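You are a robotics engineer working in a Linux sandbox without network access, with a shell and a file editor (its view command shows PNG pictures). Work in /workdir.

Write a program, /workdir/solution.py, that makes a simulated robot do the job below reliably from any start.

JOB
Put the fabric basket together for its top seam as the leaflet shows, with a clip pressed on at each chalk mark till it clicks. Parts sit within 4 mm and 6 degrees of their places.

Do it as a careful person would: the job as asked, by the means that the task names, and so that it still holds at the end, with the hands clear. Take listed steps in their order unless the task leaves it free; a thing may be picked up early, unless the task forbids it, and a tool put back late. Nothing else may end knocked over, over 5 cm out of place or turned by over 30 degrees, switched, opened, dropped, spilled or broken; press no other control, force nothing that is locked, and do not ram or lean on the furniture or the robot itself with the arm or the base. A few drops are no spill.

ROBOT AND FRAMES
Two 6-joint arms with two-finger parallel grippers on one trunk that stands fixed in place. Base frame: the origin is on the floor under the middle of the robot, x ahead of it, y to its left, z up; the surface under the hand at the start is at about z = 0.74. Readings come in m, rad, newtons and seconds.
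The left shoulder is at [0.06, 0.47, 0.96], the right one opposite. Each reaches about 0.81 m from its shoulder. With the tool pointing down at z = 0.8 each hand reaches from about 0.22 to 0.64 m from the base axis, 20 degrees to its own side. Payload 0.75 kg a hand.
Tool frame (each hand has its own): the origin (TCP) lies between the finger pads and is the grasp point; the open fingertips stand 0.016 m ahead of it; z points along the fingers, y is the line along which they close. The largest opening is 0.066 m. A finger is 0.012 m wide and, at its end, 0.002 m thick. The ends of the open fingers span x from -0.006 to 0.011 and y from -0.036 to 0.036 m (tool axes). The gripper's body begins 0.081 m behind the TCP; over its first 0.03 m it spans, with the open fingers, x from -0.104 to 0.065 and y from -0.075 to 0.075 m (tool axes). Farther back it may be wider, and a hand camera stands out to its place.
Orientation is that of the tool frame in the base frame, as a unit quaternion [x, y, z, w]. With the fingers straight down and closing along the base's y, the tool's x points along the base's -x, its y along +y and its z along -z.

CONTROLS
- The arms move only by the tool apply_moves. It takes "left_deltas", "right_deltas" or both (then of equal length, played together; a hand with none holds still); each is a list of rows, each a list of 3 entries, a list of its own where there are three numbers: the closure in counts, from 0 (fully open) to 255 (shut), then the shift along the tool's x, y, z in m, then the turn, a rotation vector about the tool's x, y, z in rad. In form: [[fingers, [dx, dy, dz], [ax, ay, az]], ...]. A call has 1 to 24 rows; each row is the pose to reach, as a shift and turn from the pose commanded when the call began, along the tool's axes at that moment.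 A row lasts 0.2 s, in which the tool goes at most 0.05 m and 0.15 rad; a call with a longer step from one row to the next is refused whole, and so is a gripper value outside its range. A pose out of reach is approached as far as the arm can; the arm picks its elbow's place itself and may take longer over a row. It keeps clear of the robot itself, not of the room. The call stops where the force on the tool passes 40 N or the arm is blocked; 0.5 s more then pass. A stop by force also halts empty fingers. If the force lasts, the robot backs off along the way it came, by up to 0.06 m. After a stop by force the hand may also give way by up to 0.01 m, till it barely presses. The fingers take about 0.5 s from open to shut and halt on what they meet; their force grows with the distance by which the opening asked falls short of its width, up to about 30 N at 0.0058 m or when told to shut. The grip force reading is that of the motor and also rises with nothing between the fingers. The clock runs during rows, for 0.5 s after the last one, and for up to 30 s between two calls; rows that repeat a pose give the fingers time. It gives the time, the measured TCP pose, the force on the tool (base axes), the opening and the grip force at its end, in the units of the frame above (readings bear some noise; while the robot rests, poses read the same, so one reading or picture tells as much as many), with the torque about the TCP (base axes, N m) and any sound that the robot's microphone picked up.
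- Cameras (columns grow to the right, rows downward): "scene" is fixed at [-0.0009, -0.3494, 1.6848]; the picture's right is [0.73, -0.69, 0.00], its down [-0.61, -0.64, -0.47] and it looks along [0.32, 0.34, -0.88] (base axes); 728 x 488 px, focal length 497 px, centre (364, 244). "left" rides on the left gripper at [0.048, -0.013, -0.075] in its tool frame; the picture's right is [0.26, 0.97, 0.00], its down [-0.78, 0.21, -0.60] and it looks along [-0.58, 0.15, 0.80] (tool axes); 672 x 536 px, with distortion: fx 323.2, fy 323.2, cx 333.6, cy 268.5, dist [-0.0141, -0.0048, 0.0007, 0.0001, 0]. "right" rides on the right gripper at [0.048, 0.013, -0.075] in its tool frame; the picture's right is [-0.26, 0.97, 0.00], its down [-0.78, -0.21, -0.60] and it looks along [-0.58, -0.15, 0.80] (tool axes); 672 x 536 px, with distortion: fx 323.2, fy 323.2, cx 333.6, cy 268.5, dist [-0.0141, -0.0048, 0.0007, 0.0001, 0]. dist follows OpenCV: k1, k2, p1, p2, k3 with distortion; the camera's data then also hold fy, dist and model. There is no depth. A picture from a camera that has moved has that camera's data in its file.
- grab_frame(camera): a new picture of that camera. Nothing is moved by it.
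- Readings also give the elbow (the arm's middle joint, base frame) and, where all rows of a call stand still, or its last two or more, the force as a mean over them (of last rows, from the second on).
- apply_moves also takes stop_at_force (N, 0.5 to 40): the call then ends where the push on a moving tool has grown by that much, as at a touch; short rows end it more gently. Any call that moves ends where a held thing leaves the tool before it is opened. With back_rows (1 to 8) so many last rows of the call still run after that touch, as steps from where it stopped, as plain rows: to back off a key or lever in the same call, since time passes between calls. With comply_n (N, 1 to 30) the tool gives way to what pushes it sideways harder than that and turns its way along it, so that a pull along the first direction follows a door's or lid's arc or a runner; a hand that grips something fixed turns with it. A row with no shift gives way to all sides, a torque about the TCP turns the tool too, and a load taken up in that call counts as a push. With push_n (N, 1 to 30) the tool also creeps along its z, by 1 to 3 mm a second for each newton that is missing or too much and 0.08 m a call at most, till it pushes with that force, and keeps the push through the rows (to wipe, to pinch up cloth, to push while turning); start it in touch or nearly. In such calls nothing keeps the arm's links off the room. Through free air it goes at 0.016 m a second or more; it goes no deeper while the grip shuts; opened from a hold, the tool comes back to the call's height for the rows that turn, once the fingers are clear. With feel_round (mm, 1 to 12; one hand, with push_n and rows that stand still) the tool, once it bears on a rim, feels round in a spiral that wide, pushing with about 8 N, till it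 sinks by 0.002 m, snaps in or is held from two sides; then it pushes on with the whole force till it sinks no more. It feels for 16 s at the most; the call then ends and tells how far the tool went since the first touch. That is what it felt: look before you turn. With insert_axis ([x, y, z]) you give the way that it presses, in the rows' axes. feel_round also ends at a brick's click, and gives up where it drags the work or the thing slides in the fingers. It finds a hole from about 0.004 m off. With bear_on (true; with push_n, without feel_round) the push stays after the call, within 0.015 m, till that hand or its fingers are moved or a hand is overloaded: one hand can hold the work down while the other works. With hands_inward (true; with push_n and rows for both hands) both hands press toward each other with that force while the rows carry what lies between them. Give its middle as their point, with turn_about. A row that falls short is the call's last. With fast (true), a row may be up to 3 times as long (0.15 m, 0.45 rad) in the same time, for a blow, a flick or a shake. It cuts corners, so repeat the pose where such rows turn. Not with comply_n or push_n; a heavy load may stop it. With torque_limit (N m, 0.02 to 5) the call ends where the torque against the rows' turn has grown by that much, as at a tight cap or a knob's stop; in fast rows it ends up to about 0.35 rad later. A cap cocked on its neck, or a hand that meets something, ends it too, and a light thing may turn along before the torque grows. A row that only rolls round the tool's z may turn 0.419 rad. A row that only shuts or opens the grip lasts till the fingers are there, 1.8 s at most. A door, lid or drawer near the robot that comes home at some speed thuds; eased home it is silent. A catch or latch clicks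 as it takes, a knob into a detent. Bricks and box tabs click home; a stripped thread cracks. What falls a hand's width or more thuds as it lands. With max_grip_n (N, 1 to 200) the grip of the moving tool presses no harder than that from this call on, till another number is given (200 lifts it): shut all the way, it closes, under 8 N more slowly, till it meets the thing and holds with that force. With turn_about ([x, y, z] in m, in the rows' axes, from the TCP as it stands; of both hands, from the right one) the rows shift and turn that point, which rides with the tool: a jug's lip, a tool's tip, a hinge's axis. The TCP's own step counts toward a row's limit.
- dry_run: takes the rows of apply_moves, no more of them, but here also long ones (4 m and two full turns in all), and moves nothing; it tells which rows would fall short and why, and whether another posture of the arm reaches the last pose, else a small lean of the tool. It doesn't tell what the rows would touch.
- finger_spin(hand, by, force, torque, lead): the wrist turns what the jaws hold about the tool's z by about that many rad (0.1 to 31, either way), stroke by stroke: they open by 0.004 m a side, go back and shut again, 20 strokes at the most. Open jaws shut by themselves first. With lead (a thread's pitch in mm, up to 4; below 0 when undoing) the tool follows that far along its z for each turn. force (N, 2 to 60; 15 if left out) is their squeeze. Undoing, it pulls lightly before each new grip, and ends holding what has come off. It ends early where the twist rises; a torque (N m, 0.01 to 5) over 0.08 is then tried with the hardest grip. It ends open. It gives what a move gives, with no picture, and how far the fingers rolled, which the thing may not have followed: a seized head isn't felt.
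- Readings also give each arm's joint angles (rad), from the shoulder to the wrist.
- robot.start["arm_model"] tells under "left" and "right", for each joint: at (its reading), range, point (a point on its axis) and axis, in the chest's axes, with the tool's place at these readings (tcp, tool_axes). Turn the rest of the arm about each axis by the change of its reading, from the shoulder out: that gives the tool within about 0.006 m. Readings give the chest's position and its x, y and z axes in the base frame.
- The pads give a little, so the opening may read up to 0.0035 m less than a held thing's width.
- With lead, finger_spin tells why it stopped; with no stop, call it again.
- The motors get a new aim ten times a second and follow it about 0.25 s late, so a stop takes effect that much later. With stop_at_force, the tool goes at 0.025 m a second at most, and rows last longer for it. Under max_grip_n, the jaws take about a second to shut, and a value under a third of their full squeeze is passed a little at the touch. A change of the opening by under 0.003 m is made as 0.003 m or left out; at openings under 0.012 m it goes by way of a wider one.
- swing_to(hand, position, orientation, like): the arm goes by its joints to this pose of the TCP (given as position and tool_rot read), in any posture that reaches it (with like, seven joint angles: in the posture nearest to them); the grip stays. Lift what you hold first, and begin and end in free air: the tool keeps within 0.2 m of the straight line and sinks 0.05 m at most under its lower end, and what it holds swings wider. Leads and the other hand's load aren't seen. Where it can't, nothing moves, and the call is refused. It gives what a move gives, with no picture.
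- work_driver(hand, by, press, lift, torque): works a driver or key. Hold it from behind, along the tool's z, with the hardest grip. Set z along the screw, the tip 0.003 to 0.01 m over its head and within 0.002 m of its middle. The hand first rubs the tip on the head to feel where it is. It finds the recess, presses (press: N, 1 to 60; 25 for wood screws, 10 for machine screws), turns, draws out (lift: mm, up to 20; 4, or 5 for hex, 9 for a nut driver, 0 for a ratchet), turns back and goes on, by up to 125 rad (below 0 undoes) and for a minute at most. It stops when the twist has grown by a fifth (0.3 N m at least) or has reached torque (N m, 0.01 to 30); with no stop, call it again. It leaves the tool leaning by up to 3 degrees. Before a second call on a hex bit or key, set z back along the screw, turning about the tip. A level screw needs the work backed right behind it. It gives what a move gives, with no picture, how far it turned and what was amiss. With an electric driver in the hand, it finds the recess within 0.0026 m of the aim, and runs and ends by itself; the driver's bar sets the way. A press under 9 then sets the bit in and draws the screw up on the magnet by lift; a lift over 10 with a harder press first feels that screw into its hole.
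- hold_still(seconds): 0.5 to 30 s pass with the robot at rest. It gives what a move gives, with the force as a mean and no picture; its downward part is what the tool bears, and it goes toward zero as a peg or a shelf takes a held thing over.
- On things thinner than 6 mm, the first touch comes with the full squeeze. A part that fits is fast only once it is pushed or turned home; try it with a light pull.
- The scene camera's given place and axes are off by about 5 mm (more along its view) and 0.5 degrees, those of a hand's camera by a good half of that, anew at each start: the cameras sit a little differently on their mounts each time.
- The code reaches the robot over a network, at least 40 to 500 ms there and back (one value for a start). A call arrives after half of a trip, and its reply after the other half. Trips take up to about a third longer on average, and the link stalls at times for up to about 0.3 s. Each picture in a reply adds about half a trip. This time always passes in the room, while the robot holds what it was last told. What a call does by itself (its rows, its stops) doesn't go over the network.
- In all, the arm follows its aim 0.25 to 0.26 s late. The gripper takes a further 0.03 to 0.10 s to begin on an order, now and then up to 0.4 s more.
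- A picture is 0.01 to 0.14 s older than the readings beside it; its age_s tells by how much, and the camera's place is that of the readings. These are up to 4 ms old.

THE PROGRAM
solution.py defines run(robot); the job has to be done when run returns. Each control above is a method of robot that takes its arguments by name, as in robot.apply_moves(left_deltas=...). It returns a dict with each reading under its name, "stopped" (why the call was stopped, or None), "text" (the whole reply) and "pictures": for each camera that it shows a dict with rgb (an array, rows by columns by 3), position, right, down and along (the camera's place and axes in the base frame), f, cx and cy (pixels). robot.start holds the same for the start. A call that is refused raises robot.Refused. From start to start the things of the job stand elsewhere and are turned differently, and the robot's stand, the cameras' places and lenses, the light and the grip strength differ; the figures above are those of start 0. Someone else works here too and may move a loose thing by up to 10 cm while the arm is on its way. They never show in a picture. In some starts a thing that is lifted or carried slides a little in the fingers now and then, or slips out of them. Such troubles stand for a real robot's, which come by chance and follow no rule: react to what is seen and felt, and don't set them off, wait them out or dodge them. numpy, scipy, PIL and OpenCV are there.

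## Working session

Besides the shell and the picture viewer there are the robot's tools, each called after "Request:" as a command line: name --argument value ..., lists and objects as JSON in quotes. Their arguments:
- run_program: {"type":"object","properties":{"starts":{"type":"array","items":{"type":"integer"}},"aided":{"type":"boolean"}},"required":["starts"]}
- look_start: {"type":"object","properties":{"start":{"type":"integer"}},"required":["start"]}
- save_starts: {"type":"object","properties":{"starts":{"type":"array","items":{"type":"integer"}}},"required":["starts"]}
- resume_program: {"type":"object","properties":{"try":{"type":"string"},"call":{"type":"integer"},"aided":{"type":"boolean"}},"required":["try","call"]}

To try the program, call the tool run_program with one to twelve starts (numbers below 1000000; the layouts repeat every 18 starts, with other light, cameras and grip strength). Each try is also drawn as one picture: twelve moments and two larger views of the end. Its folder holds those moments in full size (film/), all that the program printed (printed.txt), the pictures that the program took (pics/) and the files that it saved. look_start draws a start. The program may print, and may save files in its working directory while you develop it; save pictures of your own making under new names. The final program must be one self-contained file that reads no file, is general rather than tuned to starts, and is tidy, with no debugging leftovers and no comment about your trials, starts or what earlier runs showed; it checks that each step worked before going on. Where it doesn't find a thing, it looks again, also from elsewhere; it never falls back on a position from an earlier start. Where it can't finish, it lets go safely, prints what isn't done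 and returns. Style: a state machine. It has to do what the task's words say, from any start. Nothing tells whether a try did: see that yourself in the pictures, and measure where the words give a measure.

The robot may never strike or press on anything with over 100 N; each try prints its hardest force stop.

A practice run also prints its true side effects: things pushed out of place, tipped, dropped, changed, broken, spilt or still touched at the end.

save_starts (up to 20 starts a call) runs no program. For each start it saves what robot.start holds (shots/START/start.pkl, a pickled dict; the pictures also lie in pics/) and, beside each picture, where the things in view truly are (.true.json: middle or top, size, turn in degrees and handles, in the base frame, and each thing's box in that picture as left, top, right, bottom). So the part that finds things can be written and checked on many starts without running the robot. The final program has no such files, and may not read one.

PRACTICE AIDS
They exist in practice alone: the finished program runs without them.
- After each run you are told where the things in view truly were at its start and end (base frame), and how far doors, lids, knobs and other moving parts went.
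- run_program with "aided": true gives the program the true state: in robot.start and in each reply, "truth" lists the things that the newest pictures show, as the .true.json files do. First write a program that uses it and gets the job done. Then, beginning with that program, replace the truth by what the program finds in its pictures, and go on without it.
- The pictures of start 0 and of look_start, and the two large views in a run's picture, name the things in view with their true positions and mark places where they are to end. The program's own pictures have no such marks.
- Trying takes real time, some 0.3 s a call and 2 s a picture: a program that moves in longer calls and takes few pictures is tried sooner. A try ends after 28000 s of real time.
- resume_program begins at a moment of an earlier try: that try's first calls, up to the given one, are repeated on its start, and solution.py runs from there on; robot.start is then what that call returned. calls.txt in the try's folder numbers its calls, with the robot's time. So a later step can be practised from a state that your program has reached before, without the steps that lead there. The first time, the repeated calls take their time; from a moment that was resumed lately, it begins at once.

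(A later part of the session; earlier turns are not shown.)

```bash
cd /workdir && cat src/e_arm.py src/f_clips.py
```

```text
# ---------------------------------------------------------------- the arms

SHOULDER = {'left': np.array([0.06, 0.47, 0.96]), 'right': np.array([0.06, -0.47, 0.96])}
FLANGE = np.array([[0, 0, 1], [0, 1, 0], [-1, 0, 0.0]])
UPPER, ELBOW_OFFSET, FOREARM, HAND = 0.3, 0.0596, 0.3, 0.1997
LIMITS = np.array([[-2.9, 2.9], [-1.7, 1.15], [0.55, 3.0], [-2.0, 2.0], [0.3, 2.12], [-2.96, 2.96]])
STICKING = np.array([0.0026, 0.0102, 0.0078, 0.004, 0.0037, 0.003])  # rad that an aim must lead a joint to move it
STIFFNESS = np.array([300, 300, 300, 100, 100, 100])  # N m / rad


def joints_for(side, pose):
    """The six joint angles for a tool pose; a pose too far away gives a stretched elbow."""
    w = pose.p - HAND * pose.R[:, 2] - SHOULDER[side]
    swing, r = np.arctan2(w[1], w[0]), np.hypot(w[0], w[1])
    link, kink = np.hypot(ELBOW_OFFSET, UPPER), np.arctan2(ELBOW_OFFSET, UPPER)
    bend = np.arccos(np.clip((w @ w - link ** 2 - FOREARM ** 2) / (2 * link * FOREARM), -1, 1))
    lift = np.arctan2(r, w[2]) - np.arctan2(FOREARM * np.sin(bend), link + FOREARM * np.cos(bend)) - kink
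    M = (rz(swing) @ ry(lift + bend + kink - np.pi / 2)).T @ pose.R @ FLANGE.T
    return np.array([swing, lift, bend + kink, np.arctan2(M[1, 0], -M[2, 0]),
                     np.arccos(np.clip(M[0, 0], -1, 1)), np.arctan2(M[0, 1], M[0, 2])])


def pose_at(side, q):
    upper, fore = rz(q[0]) @ ry(q[1]), rz(q[0]) @ ry(q[1] + q[2] - np.pi / 2)
    R = fore @ rx(q[3]) @ ry(q[4]) @ rx(q[5]) @ FLANGE
    return Pose(SHOULDER[side] + upper @ [ELBOW_OFFSET, 0, UPPER] + FOREARM * fore[:, 0] + HAND * R[:, 2], R)


class Setback(Exception):
    """A step didn't work out."""


class Blocked(Setback):
    """A move was out of reach or was stopped on its way."""


class Astray(Setback):
    """The basket isn't seen where it stood."""


class Arm:
    """One arm. Poses are true ones: the joints' offsets are learned from what its camera sees."""

    def __init__(self, robot, side, scene):
        self.robot, self.side, self.scene = robot, side, scene
        self.offset = np.zeros(6)
        self.mount, self.glimpses, self.sightings = None, [], []
        self.grip, self.gentle, self.load, self.held, self.heard = 0, False, None, None, ''
        self.take(robot.start)
        self.restart()
        self.balance = white_balance(robot.start['pictures'][side], side)
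        self.learn_mount(robot.start['pictures'][side])

    def call(self, control, **arguments):
        try:
            return getattr(self.robot, control)(**arguments)
        except self.robot.Refused as refusal:
            self.want = self.aim - self.bias
            raise Blocked(str(refusal)) from refusal

    def take(self, reply):
        read = Pose(reply[self.side + '_position'], Rotation.from_quat(reply[self.side + '_tool_rot']).as_matrix())
        self.q = joints_for(self.side, read)
        self.gap = reply[self.side + '_finger_gap']
        self.force = np.array(reply[self.side + '_wrist_force'])
        self.heard += str(reply.get('heard') or '')

    def restart(self):
        """Takes the measured joints as the commanded ones."""
        self.want, self.aim = self.q.copy(), self.q.copy()
        self.way, self.bias, self.biases = np.zeros(6), np.zeros(6), []

    @property
    def now(self):
        return pose_at(self.side, self.q + self.offset)

    @property
    def goal(self):
        return pose_at(self.side, self.want + self.offset)

    def joints(self, pose):
        return joints_for(self.side, pose) - self.offset

    def leeway(self, *poses):
        """How far (rad) the joints stay inside their working range at the poses; negative out of reach."""
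        q = np.array([self.joints(pose) for pose in poses])
        return min((q - LIMITS[:, 0]).min(), (LIMITS[:, 1] - q).min())

    def room(self, pose, obstacles):
        """The room to spare around the hand, the elbow and the load, which may droop."""
        q = self.joints(pose)
        carried = pose.inv()(SHOULDER[self.side] + rz(q[0]) @ ry(q[1]) @ [0, 0, UPPER] + 0.035 * np.vstack([np.eye(3), -np.eye(3)]))
        if self.load:
            load = self.held(self.load.P[::len(self.load.P) // 150 + 1])
            carried = np.vstack([carried, load - 0.2 * np.outer(np.linalg.norm(load, axis=1), pose.R[2])])
        return clearance(pose, round(self.gap, 3), obstacles, carried)

    # ------------------------------------------------------------ moving

    def aims_for(self, path):
        """The aims that make the joints follow a path: each leads its joint by the friction's share."""
        aims = []
        for q in path:
            self.way = np.clip(self.way + (q - self.want) / 0.001, -1, 1)
            self.want = q
            aims.append(q + self.bias + STICKING * self.way)
        return aims

    def send(self, aims, **options):
        """Plays joint aims, one a row; steps that are too long for a row are split."""
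        path, last = [], self.aim
        for q in aims:
            far, angle = pose_at(self.side, last).apart(pose_at(self.side, q))
            n = int(max(far / 0.045, angle / 0.135, np.abs(q - last).max() / 0.2)) + 1
            path += [last + (q - last) * (i + 1) / n for i in range(n)]
            last = q
        for first in range(0, len(path), 24):
            part = path[first:first + 24]
            back = pose_at(self.side, self.aim).inv()
            steps = [back * pose_at(self.side, q) for q in part]
            rows = [[self.grip, s.p.tolist(), turn_of(s.R).tolist()] for s in steps]
            reply = self.call('apply_moves', **{self.side + '_deltas': rows}, **options)
            self.take(reply)
            DEV.setdefault('moves', []).append((DEV['robot'].n, self.side, np.array([self.aim] + part), self.q, self.force, self.grip, self.want))  #D
            self.aim = part[-1]
            if reply['stopped']:
                self.restart()
                raise Blocked(reply['stopped'])
            if 'out of reach' in reply['text'] or np.abs(self.q - self.aim).max() > 0.1:
                self.reset_aim()
                raise Blocked('the arm has fallen short')

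    def reset_aim(self):
        """After a row that fell short, the commanded pose is unknown: a short swing upward sets it anew."""
        self.restart()
        q = self.joints(self.raised(self.goal, self.goal.p[2] + 0.02))
        pose = pose_at(self.side, q)
        self.take(self.call('swing_to', hand=self.side, position=pose.p.tolist(), like=np.insert(q, 2, 0).tolist(),
                            orientation=Rotation.from_matrix(pose.R).as_quat().tolist()))
        self.want = self.aim = q

    def straight(self, start, pose, step):
        if self.leeway(pose) < min(-0.05, self.leeway(start)):
            raise Blocked('out of reach')
        far, angle = start.apart(pose)
        n = int(max(far, 0.25 * angle) / step) + 1
        return [self.joints(start.toward(pose, (i + 1) / n)) for i in range(n)]

    def line(self, *poses, step=0.02, **options):
        """Straight moves through the poses, with at most `step` metres a row."""
        path = sum((self.straight(a, b, step) for a, b in zip((self.goal,) + poses, poses)), [])
        self.send(self.aims_for(path), **options)

    def raised(self, pose, height):
        """The pose at a height or above it, drawn toward the shoulder where reach demands it."""
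        high = pose.shifted(0, 0, max(0, height - pose.p[2]))
        inward = unit((SHOULDER[self.side] - pose.p) * [1, 1, 0])
        need = min(0, self.leeway(pose))
        return max((high.shifted(inward * d) for d in np.arange(0, 0.2, 0.005)), key=lambda p: min(need, self.leeway(p)))

    def rise(self, by, step=0.008):
        self.line(self.raised(self.goal, self.goal.p[2] + by), step=step)

    def travel(self, pose, step=0.035):
        """Up to the lowest height that is free, across by the joints and down again."""
        start, obstacles = self.goal, self.scene.obstacles(self)
        for height in np.arange(min(start.p[2], pose.p[2]), 1.07, 0.015):
            ends = self.raised(start, height), self.raised(pose, height)
            a, b = self.joints(ends[0]), self.joints(ends[1])
            n = int(max(ends[0].apart(ends[1])[0], 0.27 * np.abs(a - b).max()) / step) + 1
            across = [a + (b - a) * i / n for i in range(n + 1)]
            if all(self.room(pose_at(self.side, q + self.offset), obstacles) > 0.015 for q in across):
                break
        up, down = self.straight(start, ends[0], step), self.straight(ends[1], pose, step)
        aims = self.aims_for(up)
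        if self.biases:
            self.bias = min(self.biases, key=lambda known: np.abs(known[0] - down[-1]) @ [2, 2, 2, 1, 1, 0.3])[1]
        self.send(aims + self.aims_for(across[1:] + down))

    def arrive(self, pose, point=(0, 0, 0), within=0.001, weights=np.diag([1, 1, 0.6]), rise=0.02, tries=3):
        """Comes down onto a pose by a short stroke, which friction lets repeat well, till `point` is on its place."""
        q, top = self.joints(pose), self.raised(pose, pose.p[2] + rise)
        onward = np.where(self.joints(pose.shifted(0, 0, -0.01)) - q > -0.0005, 1, -1)
        run_up = onward * np.array([0.005, 0.003, 0.005, 0.008, 0.006, 0.012])
        shoulder = np.eye(6)[1] * (onward[1] > 0) * np.clip(0.024 - (q - self.joints(top))[1], 0, 0.024)
        stroke = [self.joints(top.toward(pose, s)) - (1 - s) * run_up - (1 - s) ** 2 * shoulder
                  for s in (0, 0.22, 0.45, 0.67, 0.86, 1)]
        for gain in [0.85] + [0.55] * (tries - 1):
            self.send(self.aims_for(self.straight(self.goal, top, 0.02)[:-1] + stroke[:1] + stroke))
            now = self.now
            miss, twist = pose(point) - now(point), turn_of(pose.R @ now.R.T)
            log('      stroke', (weights @ miss) * 1000, twist * 1000)  #D
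            if np.linalg.norm(weights @ miss) < within and np.linalg.norm(twist) < 0.009 or miss[2] < -0.007 and self.force[2] > 9:
                break
            twist *= ramp(np.linalg.norm(twist), 0.002, 0.008)
            self.bias = self.bias + gain * (self.joints(pose.turned(turn(twist), pose(point)).shifted(miss)) - q)
        self.biases = [(q, self.bias)] + self.biases[:40]
        if np.linalg.norm(miss) > 0.006:
            self.bias, self.biases = np.zeros(6), []
            raise Blocked('something is in the way')

    def sink(self, *poses, step=0.002, **options):
        """Goes down through the poses; a setback if the load stays behind."""
        self.line(*poses, step=step, **options)
        log('      sink', (self.now.p - self.goal.p) * 1000, turn_of(self.now.R @ self.goal.R.T) * 1000, self.force)  #D
        if self.now.apart(self.goal)[0] > 0.003 and self.force[2] > 5.5:
            raise Blocked('it does not go in')

    def press(self, *newtons):
        """Pushes straight down with one force after the other, a row each."""
        drop = np.array([self.goal.p[2] - pose_at(self.side, self.want + self.offset + 1e-4 * e).p[2] for e in np.eye(6)])
        rest, = self.aims_for([self.want])
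        self.send([rest + force * drop / 1e-4 / STIFFNESS for force in newtons])

    def fingers(self, gap):
        grip = int(round(255 * (1 - gap / OPEN)))
        if gap > 0:
            self.load = self.held = None
        if grip != self.grip:
            self.grip = grip
            self.send([self.aim] * 2, **({'max_grip_n': 200} if self.gentle else {}))
            self.gentle = False

    def close_on(self, thickness):
        """Shuts the fingers in small steps, so that they don't knock what they meet."""
        gaps = np.r_[thickness + np.array([0.0101, 0.0067, 0.0033, 0]), 0, 0]
        rows = [[int(round(255 * (1 - gap / OPEN))), [0, 0, 0], [0, 0, 0]] for gap in gaps]
        self.grip = 255
        self.take(self.call('apply_moves', **{self.side + '_deltas': rows}))

    def squeeze(self, newtons):
        """Limits the grip's force till the fingers move next."""
        self.gentle = True
        self.send([self.aim] * 2, max_grip_n=newtons)

    @property
    def holding(self):
        return self.load is not None and self.gap > 0.0006

    # ------------------------------------------------------------ looking

    def look(self):
        picture = self.call('grab_frame', camera=self.side)['pictures'][self.side]
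        if self.gap > 0.064 and len(self.glimpses) < 7:
            self.learn_mount(picture)
        shot = Shot(picture, self.now * self.mount, self.balance)
        shot.q = self.q
        hide_fingers(shot, self.now, self.gap)
        return shot

    def learn_mount(self, picture):
        """In the mean of several pictures the room is blurred, while the open fingers stay sharp."""
        self.glimpses.append(picture['rgb'])
        self.mount = find_mount(dict(picture, rgb=np.mean(self.glimpses, 0, np.float32)), self.side)
        log('  mount', self.side, (self.mount.p - camera_mount(self.side).p) * 1000)  #D

    def learn(self, shot, pose, level, height, name):
        """Refits the joints' offsets to all sightings of upright things, which stood still under one name."""
        seen = shot.camera.inv() * pose * Pose([0, 0, height])
        self.sightings.append((name, level + height, shot.q, seen))

        def misses(offset):
            groups = {}
            for key, z, q, seen in self.sightings:
                groups.setdefault(key, []).append((pose_at(self.side, q + offset) * self.mount * seen, z))
            out = [offset / 0.025]
            for group in groups.values():
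                v = np.array([np.r_[T.p - [0, 0, z], T.R[:2, 2], wrap(T.yaw - group[0][0].yaw, np.pi)] for T, z in group])
                out.append(((v - np.median(v, 0) * [1, 1, 0, 0, 0, 1]) / [0.001, 0.001, 0.001, 0.007, 0.007, 0.004]).ravel())
            return np.concatenate(out)

        self.offset = least_squares(misses, self.offset, loss='soft_l1', x_scale=0.01, max_nfev=15).x
        shot.camera = pose_at(self.side, shot.q + self.offset) * self.mount
        return shot.camera * seen * Pose([0, 0, -height])

    def view(self, point, distance, yaw, slant):
        """The tool pose that shows a point in the free part of the picture, looking along yaw, slant from upright."""
        R = rz(yaw) @ ry(rad(25) - slant) @ DOWN
        sight = unit(self.mount.R @ [0, -0.2, 1])
        return Pose(point - R @ (self.mount.p + distance * sight), R)

    def look_at(self, point, distance, swing=0.0, slant=25, screens=()):
        """Looks at a point past some screens, swung (degrees) from the shoulder's line of sight, as far as there is room."""
        outward, obstacles = np.arctan2(*(point - SHOULDER[self.side])[1::-1]), self.scene.obstacles(self)
        changes = [(a, b, c) for a in range(-180, 180, 20) for b in range(-25, 40, 5) for c in (1, 1.25, 1.6)]
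        for a, b, c in sorted(changes, key=lambda x: np.hypot(x[0] / 2, x[1]) + 45 * (x[2] - 1)):
            pose = self.view(point, distance * c, outward + rad(swing + a), rad(slant + b))
            sight = np.linspace(point, pose(self.mount.p), 20)[2:]
            if any(model.depth_in(place.inv()(sight)).max() > -0.004 for model, place in screens):
                continue
            if self.leeway(pose, pose.shifted(0, 0, 0.02)) > 0.08 and self.room(pose, obstacles) > 0.018:
                self.travel(pose)
                return self.look()
        raise Blocked('there is no place to look from')


# ---------------------------------------------------------------- clips

CLIP_MIDDLE = np.array([0, 0, 0.018])
ATTITUDES = {'upright': Pose(), 'on its side': Pose([-0.018, 0, 0.007], ry(rad(90))),
             'on a leg': Pose([0, 0.018, 0.0113], rx(rad(99))), 'on its head': Pose([0, 0, 0.033], rx(np.pi))}

# How a clip is put down on its way to being pressed on, the lean of the next grip and its next attitude; the best first.
STAGES = (('upright', 0, None), ('on its side', 47, 'upright'), ('on a leg', 50, 'upright'), ('on its side', 90, 'on its side'),
          ('on its head', 135, 'on its side'), ('on a leg', 98, 'on a leg'))


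def green_spots(shot):
    """The places of green blobs that have about the size of a clip."""
    _, _, stats, middles = cv2.connectedComponentsWithStats((shot.colour('green') > 0.6).astype(np.uint8))
    spots = shot.on_level(middles[1:], TABLE + 0.021)
    area = stats[1:, 4] * (1000 * np.linalg.norm(spots - shot.camera.p, axis=1) / shot.f[0]) ** 2
    return spots[(area > 70) & (area < 2500)]


class Clip:
    """A loose clip: its attitude, and the level frame that it rests on."""

    def __init__(self, attitude, base, share=1.0):
        self.attitude, self.base, self.share = attitude, base, share

    @property
    def pose(self):
        return self.base * ATTITUDES[self.attitude]

    @property
    def middle(self):
        return self.pose(CLIP_MIDDLE)


def floor_misfit(points, levels, rack):
    """For places and the levels that a clip would rest on there: 0 where the rack allows that, else 1."""
    x, y, _ = rack.inv()(points).T
    out = np.maximum(np.abs(x), np.abs(y)) - 0.1425
    astride = (np.abs(x[:, None] - np.array(CLIP_RAILS) / 1000).min(1) < 0.005) & (np.abs(y) < 0.125)
    return 1.0 - np.select([levels == TABLE, levels == BOARD], [out > -0.003, out < 0.006], astride)


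def match_clip(shots, spot, rack, others, reach=0.016):
    """The clip near a spot, from its silhouettes in some pictures."""
    point = np.r_[spot[:2], TABLE + 0.02]
    kinds = [(name, yaw) for name in ATTITUDES for yaw in rad(np.arange(0, 360 if 'its side' in name or 'leg' in name else 180, 15))]
    levels = np.repeat([TABLE, BOARD, RAIL], len(lattice(reach, 0.001)))
    shifts = np.tile(lattice(reach, 0.001), (3, 1)) + (levels - BOARD)[:, None] * UP
    poses = [Clip(name, flat(*point[:2], BOARD, yaw)).pose for name, yaw in kinds]
    patches = [Patch(shot, point, 1.2, others) for shot in shots]
    scores = sum(patch.scores(CLIP, poses, shifts, 1) for patch in patches)
    scores -= 25 * len(shots) * floor_misfit(point + shifts, levels, rack)
    found = []
    for i in np.argsort(-scores.max(1))[:6]:
        base = flat(*point[:2], BOARD, kinds[i][1]).shifted(shifts[scores[i].argmax()])
        each = [refine_clip(shot, Clip(kinds[i][0], base), others, 0.0025, 9) for shot in shots]
        each[-1].share = np.mean([clip.share for clip in each])
        yaw = np.mean([wrap(clip.base.yaw - base.yaw) for clip in each]) + base.yaw
        found.append(Clip(kinds[i][0], flat(*each[-1].base.p, yaw), each[-1].share))
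    log('      match', [(c.attitude, round(np.degrees(c.base.yaw)), round(c.base.p[2] * 1000 - 740), round(float(c.share), 2)) for c in found])  #D
    return max(found, key=lambda clip: clip.share)


def refine_clip(shot, clip, others, reach, swing):
    """A clip's place and turn from one picture, within reach (m) and swing (degrees) of what is known."""
    patch = Patch(shot, clip.middle, 2, others)
    poses = [Clip(clip.attitude, clip.base * flat(0, 0, 0, a)).pose for a in rad(np.arange(-swing, swing + 1, 3))]
    pose, _ = best_match([patch], CLIP, poses, lattice(reach, 0.0005))
    return Clip(clip.attitude, pose * ATTITUDES[clip.attitude].inv(), patch.overlap(CLIP, pose))


def pinpoint_clip(shot, clip, others):
    """A clip's place from close by, where its size also tells if the arm's own height is amiss."""
    clip = refine_clip(shot, clip, others, 0.008, 0)
    fit = fit_outline(shot, CLIP, clip.pose, (0.005, 0.005, 0.005, 0.02, 0.02, 0.02), (5, 3), pivot=CLIP_MIDDLE)
    shift = fit.pose(CLIP_MIDDLE) - clip.middle
    log('      pinpoint', f'{fit.share:.2f}', shift * 1000)  #D
    trust = 0.45 * ramp(fit.share, 0.5, 0.85) * (abs(shift[2]) < 0.008)
    return Clip(clip.attitude, clip.base.shifted(trust * shift), clip.share)


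def held_clip(shot, tool, held):
    """Where a clip sits between the pads, in whose plane it may have slid or turned since it was gripped."""
    guess = tool * held
    middle, angles = guess(CLIP_MIDDLE), np.r_[-32:-7:4, 0, 8:33:4]
    shifts = lattice(0.009, 0.00075, tool.R[:, 0], tool.R[:, 2])
    patch = Patch(shot, middle, 2)
    pose, _ = best_match([patch], CLIP, [guess.turned(turn(rad(a) * tool.R[:, 1]), middle) for a in angles], shifts,
                         bonus=-6000 * np.linalg.norm(shifts, axis=1) - 1.5 * np.abs(angles)[:, None])
    fit = fit_outline(shot, CLIP, pose, (0.0005, 0.0005, 0.0002, 0.01, 0.003, 0.005), (3,), pivot=CLIP_MIDDLE)
    fit.share = patch.overlap(CLIP, fit.pose)
    return fit


FINGERTIP = np.array([0.003, 0, 0.016])


def clip_grip(closing, lean):
    """A tool pose in a clip's frame. closing 0 or 180: across its legs; lean 0: from over its head (degrees)."""
    R = rz(rad(closing)) @ ry(rad(lean)) @ DOWN
    if closing % 180:
        aim = [0, 0, 0.025] + 0.002 * R[:, 2]
    else:
        aim = [0, 0, 0.0255] if abs(lean) <= 20 else [0, 0, 0.014] + 0.002 * R[:, 2]
    return Pose(aim - R @ FINGERTIP, R)


CLIP_GRIPS = [clip_grip(closing, lean) for closing in (0, 180, 90, 270)
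              for lean in (range(-115, 116, 5) if closing % 180 else range(-180, 180, 5))]


def slope(tool):
    """How far (degrees) the fingers are from pointing straight down."""
    return 180 - np.degrees(tool.tilt)


def can_rest(attitude, grip):
    """Whether a grip can take a clip from the bare table in some attitude, or put it there."""
    tool = flat(0, 0, TABLE) * attitude * grip
    return abs(tool.R[2, 1]) < 0.2 and slope(tool) < 56 and clearance(tool, AJAR, []) > 0


@lru_cache
def onward_grips(stage):
    """The grips that take a clip from one of its stages on to an earlier one."""
    attitude, lean, after = STAGES[stage]
    grips = [g for g in CLIP_GRIPS if abs(slope(g) - lean) < 9 and can_rest(ATTITUDES[attitude], g)]
    if after is None:
        return [g for g in grips if abs(g.R[1, 1]) > 0.9]
    return [g for g in grips if any(can_rest(ATTITUDES[after] * flip, g) for flip in FLIPS)]
```

```bash
cd /workdir && sed -n 1,430p src/g_job.py
```

```text
# ---------------------------------------------------------------- the job

PARKED = {'left': Pose([0.26, 0.42, 1.02], DOWN), 'right': Pose([0.28, -0.40, 1.02], DOWN)}
SHEET_PLAY = (0.002, 0.0004, 0.025, 0.008)
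SHEET_TILT = 0.096
CLIP_VIEWS = ((-0.05, -0.2), (-0.07, 0.13), (-0.07, -0.05), (-0.18, -0.1), (-0.17, 0.2), (-0.17, -0.3),
              (0.0, 0.28), (0.06, -0.05), (0.05, -0.3))


class Part:
    """A big thing that is searched by its colour: its model, outer size, level and the least share of a good fit."""

    def __init__(self, name, model, colour, size, level, need):
        self.name, self.model, self.colour, self.size, self.level, self.need = name, model, colour, size, level, need


SHELL_PART = Part('shell', SHELL, 'deep red', (0.19, 0.14, 0.1), TABLE, 0.72)
LINED_PART = Part('shell', LINED, 'stripes', (0.19, 0.14, 0.1), TABLE, 0.6)
BASKET_PART = Part('shell', BASKET, 'deep red', (0.19, 0.14, 0.1), TABLE, 0.6)
LINING_PART = Part('lining', LINING, 'stripes', (0.18, 0.13, 0.096), MAT, 0.72)
PAD_PART = Part('pad', PAD, 'deep red', (0.167, 0.117, 0.004), MAT, 0.75)
RACK_PART = Part('rack', RACK, 'felt', (0.28, 0.28, 0.008), TABLE, 0.58)


def pinch(point, yaw, tilt):
    """A tool pose on an upright wall that runs along yaw; the camera is ahead and the fingers lean ahead by tilt."""
    return Pose(point, rz(yaw) @ ry(-tilt) @ rz(np.pi) @ DOWN)


def wall_grips(half_x, half_y, z, tilts, ways=(90, -90), from_corner=1.0):
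    """Grips on a box's walls, in their middle or at some distance from the corner ahead."""
    walls = zip(rad([0, 180, 90, 270]), (half_x, half_x, half_y, half_y), (half_y, half_y, half_x, half_x))
    return [pinch(rz(a) @ [r, np.sign(b) * max(0, half - from_corner), z], a + b, rad(t))
            for (a, r, half), t, b in product(walls, tilts, rad(ways))]


def upright(pose, level=None):
    return flat(*pose.p[:2], pose.p[2] if level is None else level, pose.yaw)


class Insert:
    """The lining or the pad: its grips, its level at home, and the shell before and after it went in.

    tops are points on it to push on; slack is how far too high they may seem.
    """

    def __init__(self, part, grips, home, before, after, tops, slack):
        self.name, self.part, self.grips, self.home, self.before, self.after = part.name, part, grips, home, before, after
        self.tops, self.slack = np.array(tops), slack


class Sheet:
    """A stiffener or handle: where it waits in the rack, and its wall and final level in the basket."""

    def __init__(self, name, model, length, height, slot, along, wall, level):
        self.name, self.model, self.length, self.height, self.wall, self.level = name, model, length, height, wall, level
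        self.in_rack = flat(slot / 1000, along, 0.008, np.pi / 2)
        self.home = wall.shifted(0, 0, level)
        self.corner = Pose([length / 2, 0, 0])


def inserts():
    lining_grips = wall_grips(0.0873, 0.0623, 0.088, (0, 12, -12, 24, -24, 35), (-90,), 0.033)
    tab_grips = [pinch([0, 0, 0.03], a, rad(t)) for t in (0, 10, -10, 20, -20, 28, -28) for a in (0, np.pi)]
    ways = np.array([[1, 0, 0], [-1, 0, 0], [0, 1, 0], [0, -1, 0]])
    return [Insert(LINING_PART, lining_grips, 0.004, SHELL_PART, LINED_PART, ways * [0.087, 0.062, 0] + 0.096 * UP, 0.0035),
            Insert(PAD_PART, tab_grips, 0.007, LINED_PART, BASKET_PART, ways * [0.045, 0.025, 0] + 0.004 * UP, 0.006)]


def sheets():
    long_walls = [flat(0, s * 0.06525, 0) for s in (1, -1)]
    short_walls = [flat(s * 0.09025, 0, 0, np.pi / 2) for s in (1, -1)]
    return ([Sheet('long stiffener', LONG_CARD, 0.154, 0.092, x, 0.062, w, 0.004) for x, w in zip(SLOTS[1:], long_walls)]
            + [Sheet('short stiffener', SHORT_CARD, 0.104, 0.058, x, -0.09, w, 0.004) for x, w in zip(SLOTS[1:], short_walls)]
            + [Sheet('handle', HANDLE, 0.104, 0.104, SLOTS[0], y, w, 0.062) for y, w in zip((-0.072, 0.072), short_walls)])


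class Scene:
    """What is known of the things on the table, and what is still to be done."""

    def __init__(self):
        self.place = {'shell': flat(0.45, 0.05, TABLE), 'lining': flat(0.5, 0.38, MAT),
                      'pad': flat(0.38, 0.38, MAT), 'rack': flat(0.44, -0.23, TABLE)}
        self.inserts, self.sheets = inserts(), sheets()
        self.seats = [flat(x / 1000, s * 0.0655, RIM - 0.019) for s in (-1, 1) for x in MARKS]
        self.fitted, self.spots, self.arms = [], [], []
        self.surveyed = self.on_bench = False

    @property
    def basket(self):
        return self.inserts[0].before if self.inserts else BASKET_PART

    def fittings(self, basket):
        return [(model, basket * pose) for model, pose in self.fitted]

    def waiting(self):
        return [(sheet.model, self.place['rack'] * sheet.in_rack) for sheet in self.sheets]

    def obstacles(self, arm, but=None):
        """The things that an arm has to keep clear of, without its load and the clip at the spot `but`."""
        rack, basket = self.place['rack'], self.place['shell']
        things = [(RACK, rack), (MAT_BULK, flat(0.45, 0.38, TABLE)), PLATE]
        if arm.load not in (None, CLIP):
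            things.append((STREWN_BULK, rack))
        things += [(HAND_BULK, other.now) for other in self.arms if other is not arm]
        things += self.waiting()[arm.load in (LONG_CARD, SHORT_CARD, HANDLE):]
        things += [(SPOT_BULK, flat(*p[:2], TABLE)) for p in self.spots if p is not but]
        if not self.surveyed:
            return things + [(MAT_BULK, flat(0.45, y, TABLE + 0.01)) for y in (-0.3, 0.05)]
        if arm.load is not BASKET:
            bulks = {HANDLE: HANDLE_BULK, CLIP: CLIP_BULK}
            things += [(BASKET_BULK, basket)] + [(bulks[m], pose) for m, pose in self.fittings(basket) if m in bulks]
        return things + [(SIDE_WALL, flat(*rack.p))]

    def undone(self):
        return [x.name for x in self.inserts + self.sheets] + ['clip'] * len(self.seats)


class Job:
    """The states of the job are the methods that return the name of the next state."""

    def __init__(self, robot):
        self.scene = Scene()
        self.left, self.right = self.scene.arms = [Arm(robot, side, self.scene) for side in ('left', 'right')]
        self.place = self.scene.place
        self.source = self.target = self.bench = self.planned = self.hold = self.failed = None
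        self.setbacks = self.effort = 0
        self.astray, self.skew, self.tried = False, Pose(), []

    # ------------------------------------------------------------ finding and grasping

    def locate(self, arm, part, distance=0.25, swing=0, slant=25, hidden=0.0):
        """Fits a standing part where it was last seen; else searches around, also from other sides.

        hidden: the share of its outline that something else may cover.
        """
        guess = upright(self.place[part.name], part.level)
        spread = (0.01, 0.01, 0.004, 0.015, 0.015, 0.06) if len(arm.sightings) > 2 else (0.02, 0.02, 0.015, 0.05, 0.05, 0.1)
        aim, far = guess.p, distance

        def fit_from(pose):
            others = self.scene.fittings(pose) if part is BASKET_PART else []
            others += [(a.load, a.now * a.held) for a in self.scene.arms if a.load]
            return fit_outline(shot, part.model, pose, spread, (25, 12, 5), others)

        for attempt in range(8):
            shot = arm.look_at(aim * [1, 1, 0] + [0, 0, part.level + part.size[2] / 2], far, swing, slant)
            fit = fit_from(guess)
            if fit.share < part.need or fit.count <= 90:
                starts = [p * flat(0, 0, 0, a) for p in search_box([shot], part.colour, part.size, part.level, aim, 0.22)
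                          for a in (0, -0.15, 0.15)]
                period = np.pi / 2 if part is RACK_PART else np.pi
                starts = [flat(*p.p, guess.yaw + wrap(p.yaw - guess.yaw, period)) for p in starts]
                fit = max([fit] + [fit_from(p) for p in starts], key=lambda f: f.share * (f.count > 90))
            log('  locate', part.name, attempt, f'{fit.share:.2f}', fit.count, pp(fit.pose))  #D
            draw(shot, [fit], part.name)  #D
            if fit.share >= part.need * (1 - hidden) and fit.count > 90:
                guess, self.place[part.name] = upright(fit.pose, part.level), upright(fit.pose)
                if far == distance and np.linalg.norm((guess.p - aim)[:2]) < 0.04:
                    return shot, fit.pose
                aim, far = guess.p, distance
            else:
                swing += (50, -100)[attempt % 2]
                aim, far = guess.p + 0.08 * (attempt > 1) * rz(2.1 * attempt)[0], 0.38
        raise Setback(f'the {part.name} is not found')

    def calibrate(self, arm, part, views):
        """Learns the arm's joint offsets from several views of one part."""
        name = len(arm.sightings)
        for distance, swing, slant in views:
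            before = self.place[part.name]
            shot, pose = self.locate(arm, part, distance, swing, slant)
            if pose.apart(before)[0] > (0.012 if len(arm.sightings) > 2 else 0.035):
                name = len(arm.sightings)
            pose = arm.learn(shot, pose, part.level, part.size[2], name)
            self.place[part.name] = upright(pose, part.level)
            log('  learn', pp(pose), np.degrees(arm.offset))  #D

    def grasp(self, arm, model, pose, hold, thickness, rise=0.03):
        """Centres the open hand on a part, closes it gently and checks the opening."""
        arm.arrive(pose * hold, (0, 0, 0), 0.0008, np.diag([0.5, 1, 0.45]) @ (pose * hold).R.T, rise, 4)
        self.source = arm.goal
        arm.close_on(thickness)
        held = arm.now.inv() * pose
        arm.load, arm.held = model, held.shifted(0, -held(hold.p)[1], 0)
        log('  grasp', pv(hold), pv(held * hold), arm.gap)  #D
        if not max(0.0006, thickness - 0.0035) < arm.gap < thickness + 0.002:
            arm.fingers(0.035)
            raise Setback('the grip has missed')

    def pick_up(self, arm, part, pose, hold, thickness):
        """Goes over a big part, looks whether it still stands there and lifts it."""
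        arm.fingers(0.036)
        arm.travel(arm.raised(pose * hold, (pose * hold).p[2] + 0.055))
        shot = arm.look()
        fit = fit_outline(shot, part.model, pose, (0.003, 0.003, 0.002, 0.008, 0.008, 0.02), (12, 5), pivot=hold.p)
        log('  before', f'{fit.share:.2f}', fit.count, pv(pose.inv() * fit.pose))  #D
        draw(shot, [fit], 'before')  #D
        if fit.share < 0.66:
            raise Setback(f'the {part.name} is no longer there')
        self.grasp(arm, part.model, upright(fit.pose).shifted(fit.pose(hold.p) - upright(fit.pose)(hold.p)), hold, thickness)
        arm.rise(0.03)

    def see_held(self, arm, shot, play, need=0.0):
        """Refits the held part, and tells by how much it has swung in the fingers.

        play: how far it may have slid along and across the pads, turned between them and leant against them.
        need: a fit under this share is passed over; without it, the part has to be plain to see.
        """
        others = [(self.scene.basket.model, self.place['shell'])] * (arm.load is not BASKET)

        def fit_with(wider, swing, reaches):
            spread = np.array([wider * play[0], play[1], wider * play[0], play[3], wider * play[2], play[3]])
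            axes = arm.held.R.T ** 2
            return fit_outline(shot, arm.load, arm.now * Pose([0, 0, 0], ry(swing)) * arm.held,
                               np.r_[axes @ spread[:3], axes @ spread[3:]], reaches, others, pivot=arm.held.inv().p)

        fit = fit_with(1, 0, (14, 6))
        if fit.share < 0.72:
            wide = max((fit_with(3, swing, (30, 12, 5)) for swing in np.arange(-4, 5) * 0.09), key=lambda f: f.merit(0.5))
            fit = wide if wide.share > 0.75 and wide.merit(0.5) > fit.merit(0.5) + 10 else fit
        log('  in hand', f'{fit.share:.2f}', fit.count, pv((arm.now * arm.held).inv() * fit.pose))  #D
        draw(shot, [fit, Fit(self.place['shell'])], 'held')  #D
        if fit.share < need:
            return 0.0
        if fit.share < 0.62:
            raise Setback('the part does not hang in the hand as it should')
        swing = fit.pose.apart(arm.now * arm.held)[1]
        arm.held = arm.now.inv() * fit.pose
        return swing

    def basket_in(self, shot, arm):
        """Refits the basket in a picture from close above it."""
        before = upright(self.place['shell'], TABLE)
        others = self.scene.fittings(before) + ([(arm.load, arm.now * arm.held)] if arm.load else [])
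        fit = max((fit_outline(shot, self.scene.basket.model, before, (far, far, 0.002, 0.008, 0.008, 5 * far), reaches, others)
                   for far, reaches in ((0.0015, (4,)), (0.004, (10, 5)), (0.01, (26, 12, 5)))), key=Fit.merit)
        log('  basket', f'{fit.share:.2f}', fit.count, pv(before.inv() * fit.pose))  #D
        draw(shot, [fit], 'basket')  #D
        if fit.share < 0.4 or fit.count < 15:
            raise Astray('the basket is not where it was')
        self.place['shell'] = fit.pose
        return fit

    def let_sink(self, arm):
        """Lets go of a part that slides home by itself, and feels that it has left the fingers."""
        load, held = arm.load, arm.held
        arm.fingers(AJAR)
        arm.fingers(0)
        if arm.gap > 0.0006:
            arm.load, arm.held = load, held
            raise Blocked('it does not sink in')
        arm.fingers(AJAR)

    def withdraw(self, arm):
        arm.rise(0.05, 0.015)
        arm.fingers(OPEN)

    def park(self, arm):
        if arm.goal.apart(PARKED[arm.side])[0] > 0.02:
            arm.travel(PARKED[arm.side])

    def next_step(self):
        scene, self.setbacks, self.effort, self.failed, self.tried = self.scene, 0, 0, None, []
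        if scene.inserts:
            return 'take_insert'
        if not scene.on_bench:
            return 'find_clips'
        return 'take_sheet' if scene.sheets else 'take_clip' if scene.seats else 'finish'

    # ------------------------------------------------------------ states: lining and pad

    def survey(self):
        """Each arm learns its offsets; skew is what then remains between the right arm's view and the left one's."""
        self.park(self.left)
        self.calibrate(self.right, RACK_PART, ((0.33, -30, 25), (0.3, 50, 30), (0.3, -90, 25), (0.26, -10, 45)))
        by_right = upright(self.locate(self.right, SHELL_PART, 0.3)[1], TABLE)
        self.park(self.right)
        self.calibrate(self.left, SHELL_PART, ((0.3, 0, 30), (0.27, 60, 25), (0.27, -50, 25), (0.24, 20, 45)))
        if (np.array(self.place['shell'].apart(by_right)) < [0.035, 0.1]).all():
            self.skew = self.place['shell'] * by_right.inv()
        self.scene.surveyed = True
        return self.next_step()

    def take_insert(self):
        arm, insert, shell = self.left, self.scene.inserts[0], self.place['shell']
        self.park(self.right)
        arm.fingers(OPEN)
        pose = upright(self.locate(arm, insert.part, 0.24)[1])

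        def merit(option):
            start, end = pose * option[0], shell * option[1] * option[0]
            room = arm.leeway(start, start.shifted(0, 0, 0.06), end, end.shifted(0, 0, 0.125))
            return min(room, 0.2) - 0.003 * slope(start) + abs(option[0].p[1]) - 10 * (room < 0)

        hold, self.target = max(((h, f) for h in insert.grips for f in FLIPS), key=merit)
        self.pick_up(arm, insert.part, pose, hold, 0.0025 if insert.part is LINING_PART else 0.004)
        return 'put_insert'

    def lowest(self, tool, heights):
        """The first of some heights at which the fingers, shut or ajar, stay clear of the basket's walls."""
        walls = [(SHELL_BULK, self.place['shell'])]
        return next((z for z in heights if all(clearance(tool(z), gap, walls) > 0.003 for gap in (0.003, AJAR))), heights[-1])

    def over_shell(self, height, corner=np.zeros(3), inset=0.0, lean=0.0):
        """The tool pose for the held insert; a corner of it may be set in from the walls, with the rest leaning up from it."""
        sx, sy, _ = np.sign(corner)
        part = Pose(corner + [-sx * inset, -sy * inset, height], turn([-0.14 * sy * lean, 0.1 * sx * lean, 0])) * Pose(-corner)
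        return self.place['shell'] * self.target * part * self.left.held.inv()

    def see_mouth(self, shot):
        """Refits the shell under the held lining, starting from places at which more of its rim would show."""
        before, lining = upright(self.place['shell'], TABLE), [(LINING, self.left.now * self.left.held)]
        outward = np.sign(before.inv()(shot.camera.p)) * [1, 1, 0]
        fit = max((fit_outline(shot, MOUTH, before * Pose(far * outward), (0.008, 0.008, 0.002, 0.008, 0.008, 0.03), reaches, lining, before)
                   for far, reaches in ((0, (5,)), (0.004, (12, 5)), (0.008, (30, 12, 5)))), key=Fit.merit)
        log('  mouth', f'{fit.share:.2f}', fit.count, pv(before.inv() * fit.pose))  #D
        draw(shot, [fit], 'basket')  #D
        if fit.share < 0.75 or fit.count < 12:
            raise Astray('the shell is not where it was')
        self.place['shell'] = fit.pose

    def put_insert(self):
        """Lines the part up over the shell, by the hand's camera."""
        arm, lining = self.left, self.scene.inserts[0].part is LINING_PART
        aside = (self.place['shell'] * self.target).R @ (np.sign((arm.held.inv() * arm.mount).p) * [-0.012, -0.012, 0])
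        arm.travel(self.over_shell(0.125).shifted(aside * lining), 0.025)
        shot = arm.look()
        self.see_held(arm, shot, (0.002, 0.0006, 0.02, 0.015))
        if lining:
            self.see_mouth(shot)
        for _ in range(4):
            arm.arrive(self.over_shell(0.109), arm.held.p)
            shot = arm.look()
            if lining:
                self.see_held(arm, shot, (0.001, 0.0004, 0.01, 0.01), 0.75)
                self.see_mouth(shot)
            else:
                self.basket_in(shot, arm)
            miss = (self.place['shell'] * self.target).inv() * arm.now * arm.held
            log('   miss', pv(miss), (self.place['shell'] * self.target).R @ miss.p * 1000)  #D
            tell('shell', 'lining', 'pad')  #D
            if np.abs(miss.p[:2]).max() < (0.0015 if lining else 0.0025) and miss.apart(Pose())[1] < 0.014:
                break
        return 'lower_lining' if lining else 'lower_pad'

    def lower_lining(self):
        """Once it is in the shell's mouth, the lining is held loosely, so that it can't jam."""
        arm = self.left
        arm.sink(self.over_shell(0.087))
        arm.sink(self.over_shell(0.072), step=0.003)
        arm.squeeze(2)
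        with suppress(Blocked):
            arm.sink(self.over_shell(self.lowest(self.over_shell, np.arange(0.006, 0.1, 0.001))), step=0.005, stop_at_force=14)
        arm.fingers(AJAR)
        self.withdraw(arm)
        return 'check_insert'

    def lower_pad(self):
        """The pad goes in by one corner, which slides up to the walls; then it is set level and lowered."""
        arm = self.left
        corner = max((np.array([x, y, 0]) for x, y in product((-0.0835, 0.0835), (-0.0585, 0.0585))),
                     key=lambda c: arm.leeway(self.over_shell(0.106, c, 0.004, 1)))
        arm.sink(self.over_shell(0.107, corner, 0.004, 1), self.over_shell(0.091, corner, 0.004, 1), step=0.003)
        arm.sink(self.over_shell(0.09, corner, -0.0045, 1), self.over_shell(0.087, corner, -0.0045), self.over_shell(0.077), step=0.003)
        if self.see_held(arm, arm.look(), (0.002, 0.0006, 0.02, 0.015), 0.75) > rad(4):
            raise Blocked('the pad has caught on the rim')
        with suppress(Blocked):
            arm.sink(self.over_shell(self.lowest(self.over_shell, np.arange(0.009, 0.1, 0.001))), step=0.005, stop_at_force=14)
        arm.fingers(AJAR)
        arm.line(arm.raised(arm.goal, TABLE + 0.15), step=0.015)
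        arm.fingers(OPEN)
        return 'check_insert'

    def tamp(self, arm, pose, home, points):
        """Pushes the highest of some points on a part down to its place at home, with the shut fingers."""
        point = max(points, key=lambda p: pose(p)[2] - home(p)[2])
        obstacles = [(SHELL_BULK, self.place['shell']), (SIDE_WALL, flat(*self.place['rack'].p))]
        tools = [pinch(home(point), home.yaw + rad(a), rad(t)) * Pose(-FINGERTIP) for t in (0, 15, -15) for a in (45, 135, 225, 315)]
        tool = max(tools, key=lambda t: min(arm.leeway(t, t.shifted(0, 0, 0.1)) / 50, clearance(t, 0, obstacles) + 0.004, 0.003))
        arm.fingers(0)
        arm.travel(arm.raised(tool, max(tool.p[2] + pose(point)[2] - home(point)[2], TABLE + RIM + 0.016) + 0.02))
        with suppress(Blocked):
            arm.line(tool, step=0.004, stop_at_force=12)
        arm.line(arm.raised(arm.goal, max(arm.goal.p[2] + 0.03, TABLE + 0.15)), step=0.015)
        arm.fingers(OPEN)

    def check_insert(self):
        arm, insert = self.left, self.scene.inserts[0]
        shot, shell = self.locate(arm, insert.after, 0.24, 40 * (self.setbacks % 3), 15, 0.4)
        home = shell.shifted(0, 0, insert.home)
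        fit = max((fit_outline(shot, insert.part.model, home.shifted(0, 0, z), (0.002, 0.002, 0.005, lean, lean, 0.02), reaches,
                               [(insert.before.model, shell)])
                   for z, lean, reaches in [(0, 0.03, (10, 5))] + [(z, 0.1, (24, 10, 5)) for z in np.arange(0.01, 0.1, 0.015)]), key=Fit.merit)
        log('  check', f'{fit.share:.2f}', fit.count, pv(home.inv() * fit.pose))  #D
        draw(shot, [fit], 'check')  #D
        tell('shell', 'lining', 'pad')  #D
        if fit.share < 0.6:
            raise Setback(f'the {insert.name} is not seen in the shell')
        if (fit.pose(insert.tops) - home(insert.tops))[:, 2].max() > insert.slack + 0.001 * self.setbacks:
            self.tamp(arm, fit.pose, home, insert.tops)
            raise Setback(f'the {insert.name} sat too high')
        self.scene.inserts.pop(0)
        return self.next_step()

    # ------------------------------------------------------------ states: the basket goes beside the rack

    def choose_bench(self):
        """Picks a place beside the rack from which all sheets are in reach.

        Clips that lie there are moved first, and so are those that a jolt might throw off the rack's front edge.
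        """
        rack = self.place['rack']
        xs = np.arange(max(0.42, rack.p[0] - 0.07), 0.515, 0.005)
        benches = [flat(x, rack.p[1] - 0.262, TABLE) for x in xs]

        def in_way(bench):
            return [p for p in self.scene.spots if (np.abs(bench.inv()(p)[:2]) < [0.17, 0.097]).all()]

        def serves(bench):
            return all(self.sheet_plans(sheet, rack * sheet.in_rack, bench, 0.02) for sheet in self.scene.sheets)

        self.bench = next(filter(serves, sorted(benches, key=lambda b: len(in_way(b)) + abs(b.p[0] - 0.45))), benches[0])
        brink = [p for p in self.scene.spots if (np.abs(rack.inv()(p)[:2] + [0.143, 0]) < [0.007, 0.145]).all()]
        blocking = in_way(self.bench) + brink * (self.setbacks == 0 and self.effort < 20)
        log('  bench', pp(self.bench), np.array(blocking) * 1000)  #D
        self.scene.spots.sort(key=lambda p: not any(p is b for b in blocking))
        return 'take_clip' if blocking else 'take_basket'
```

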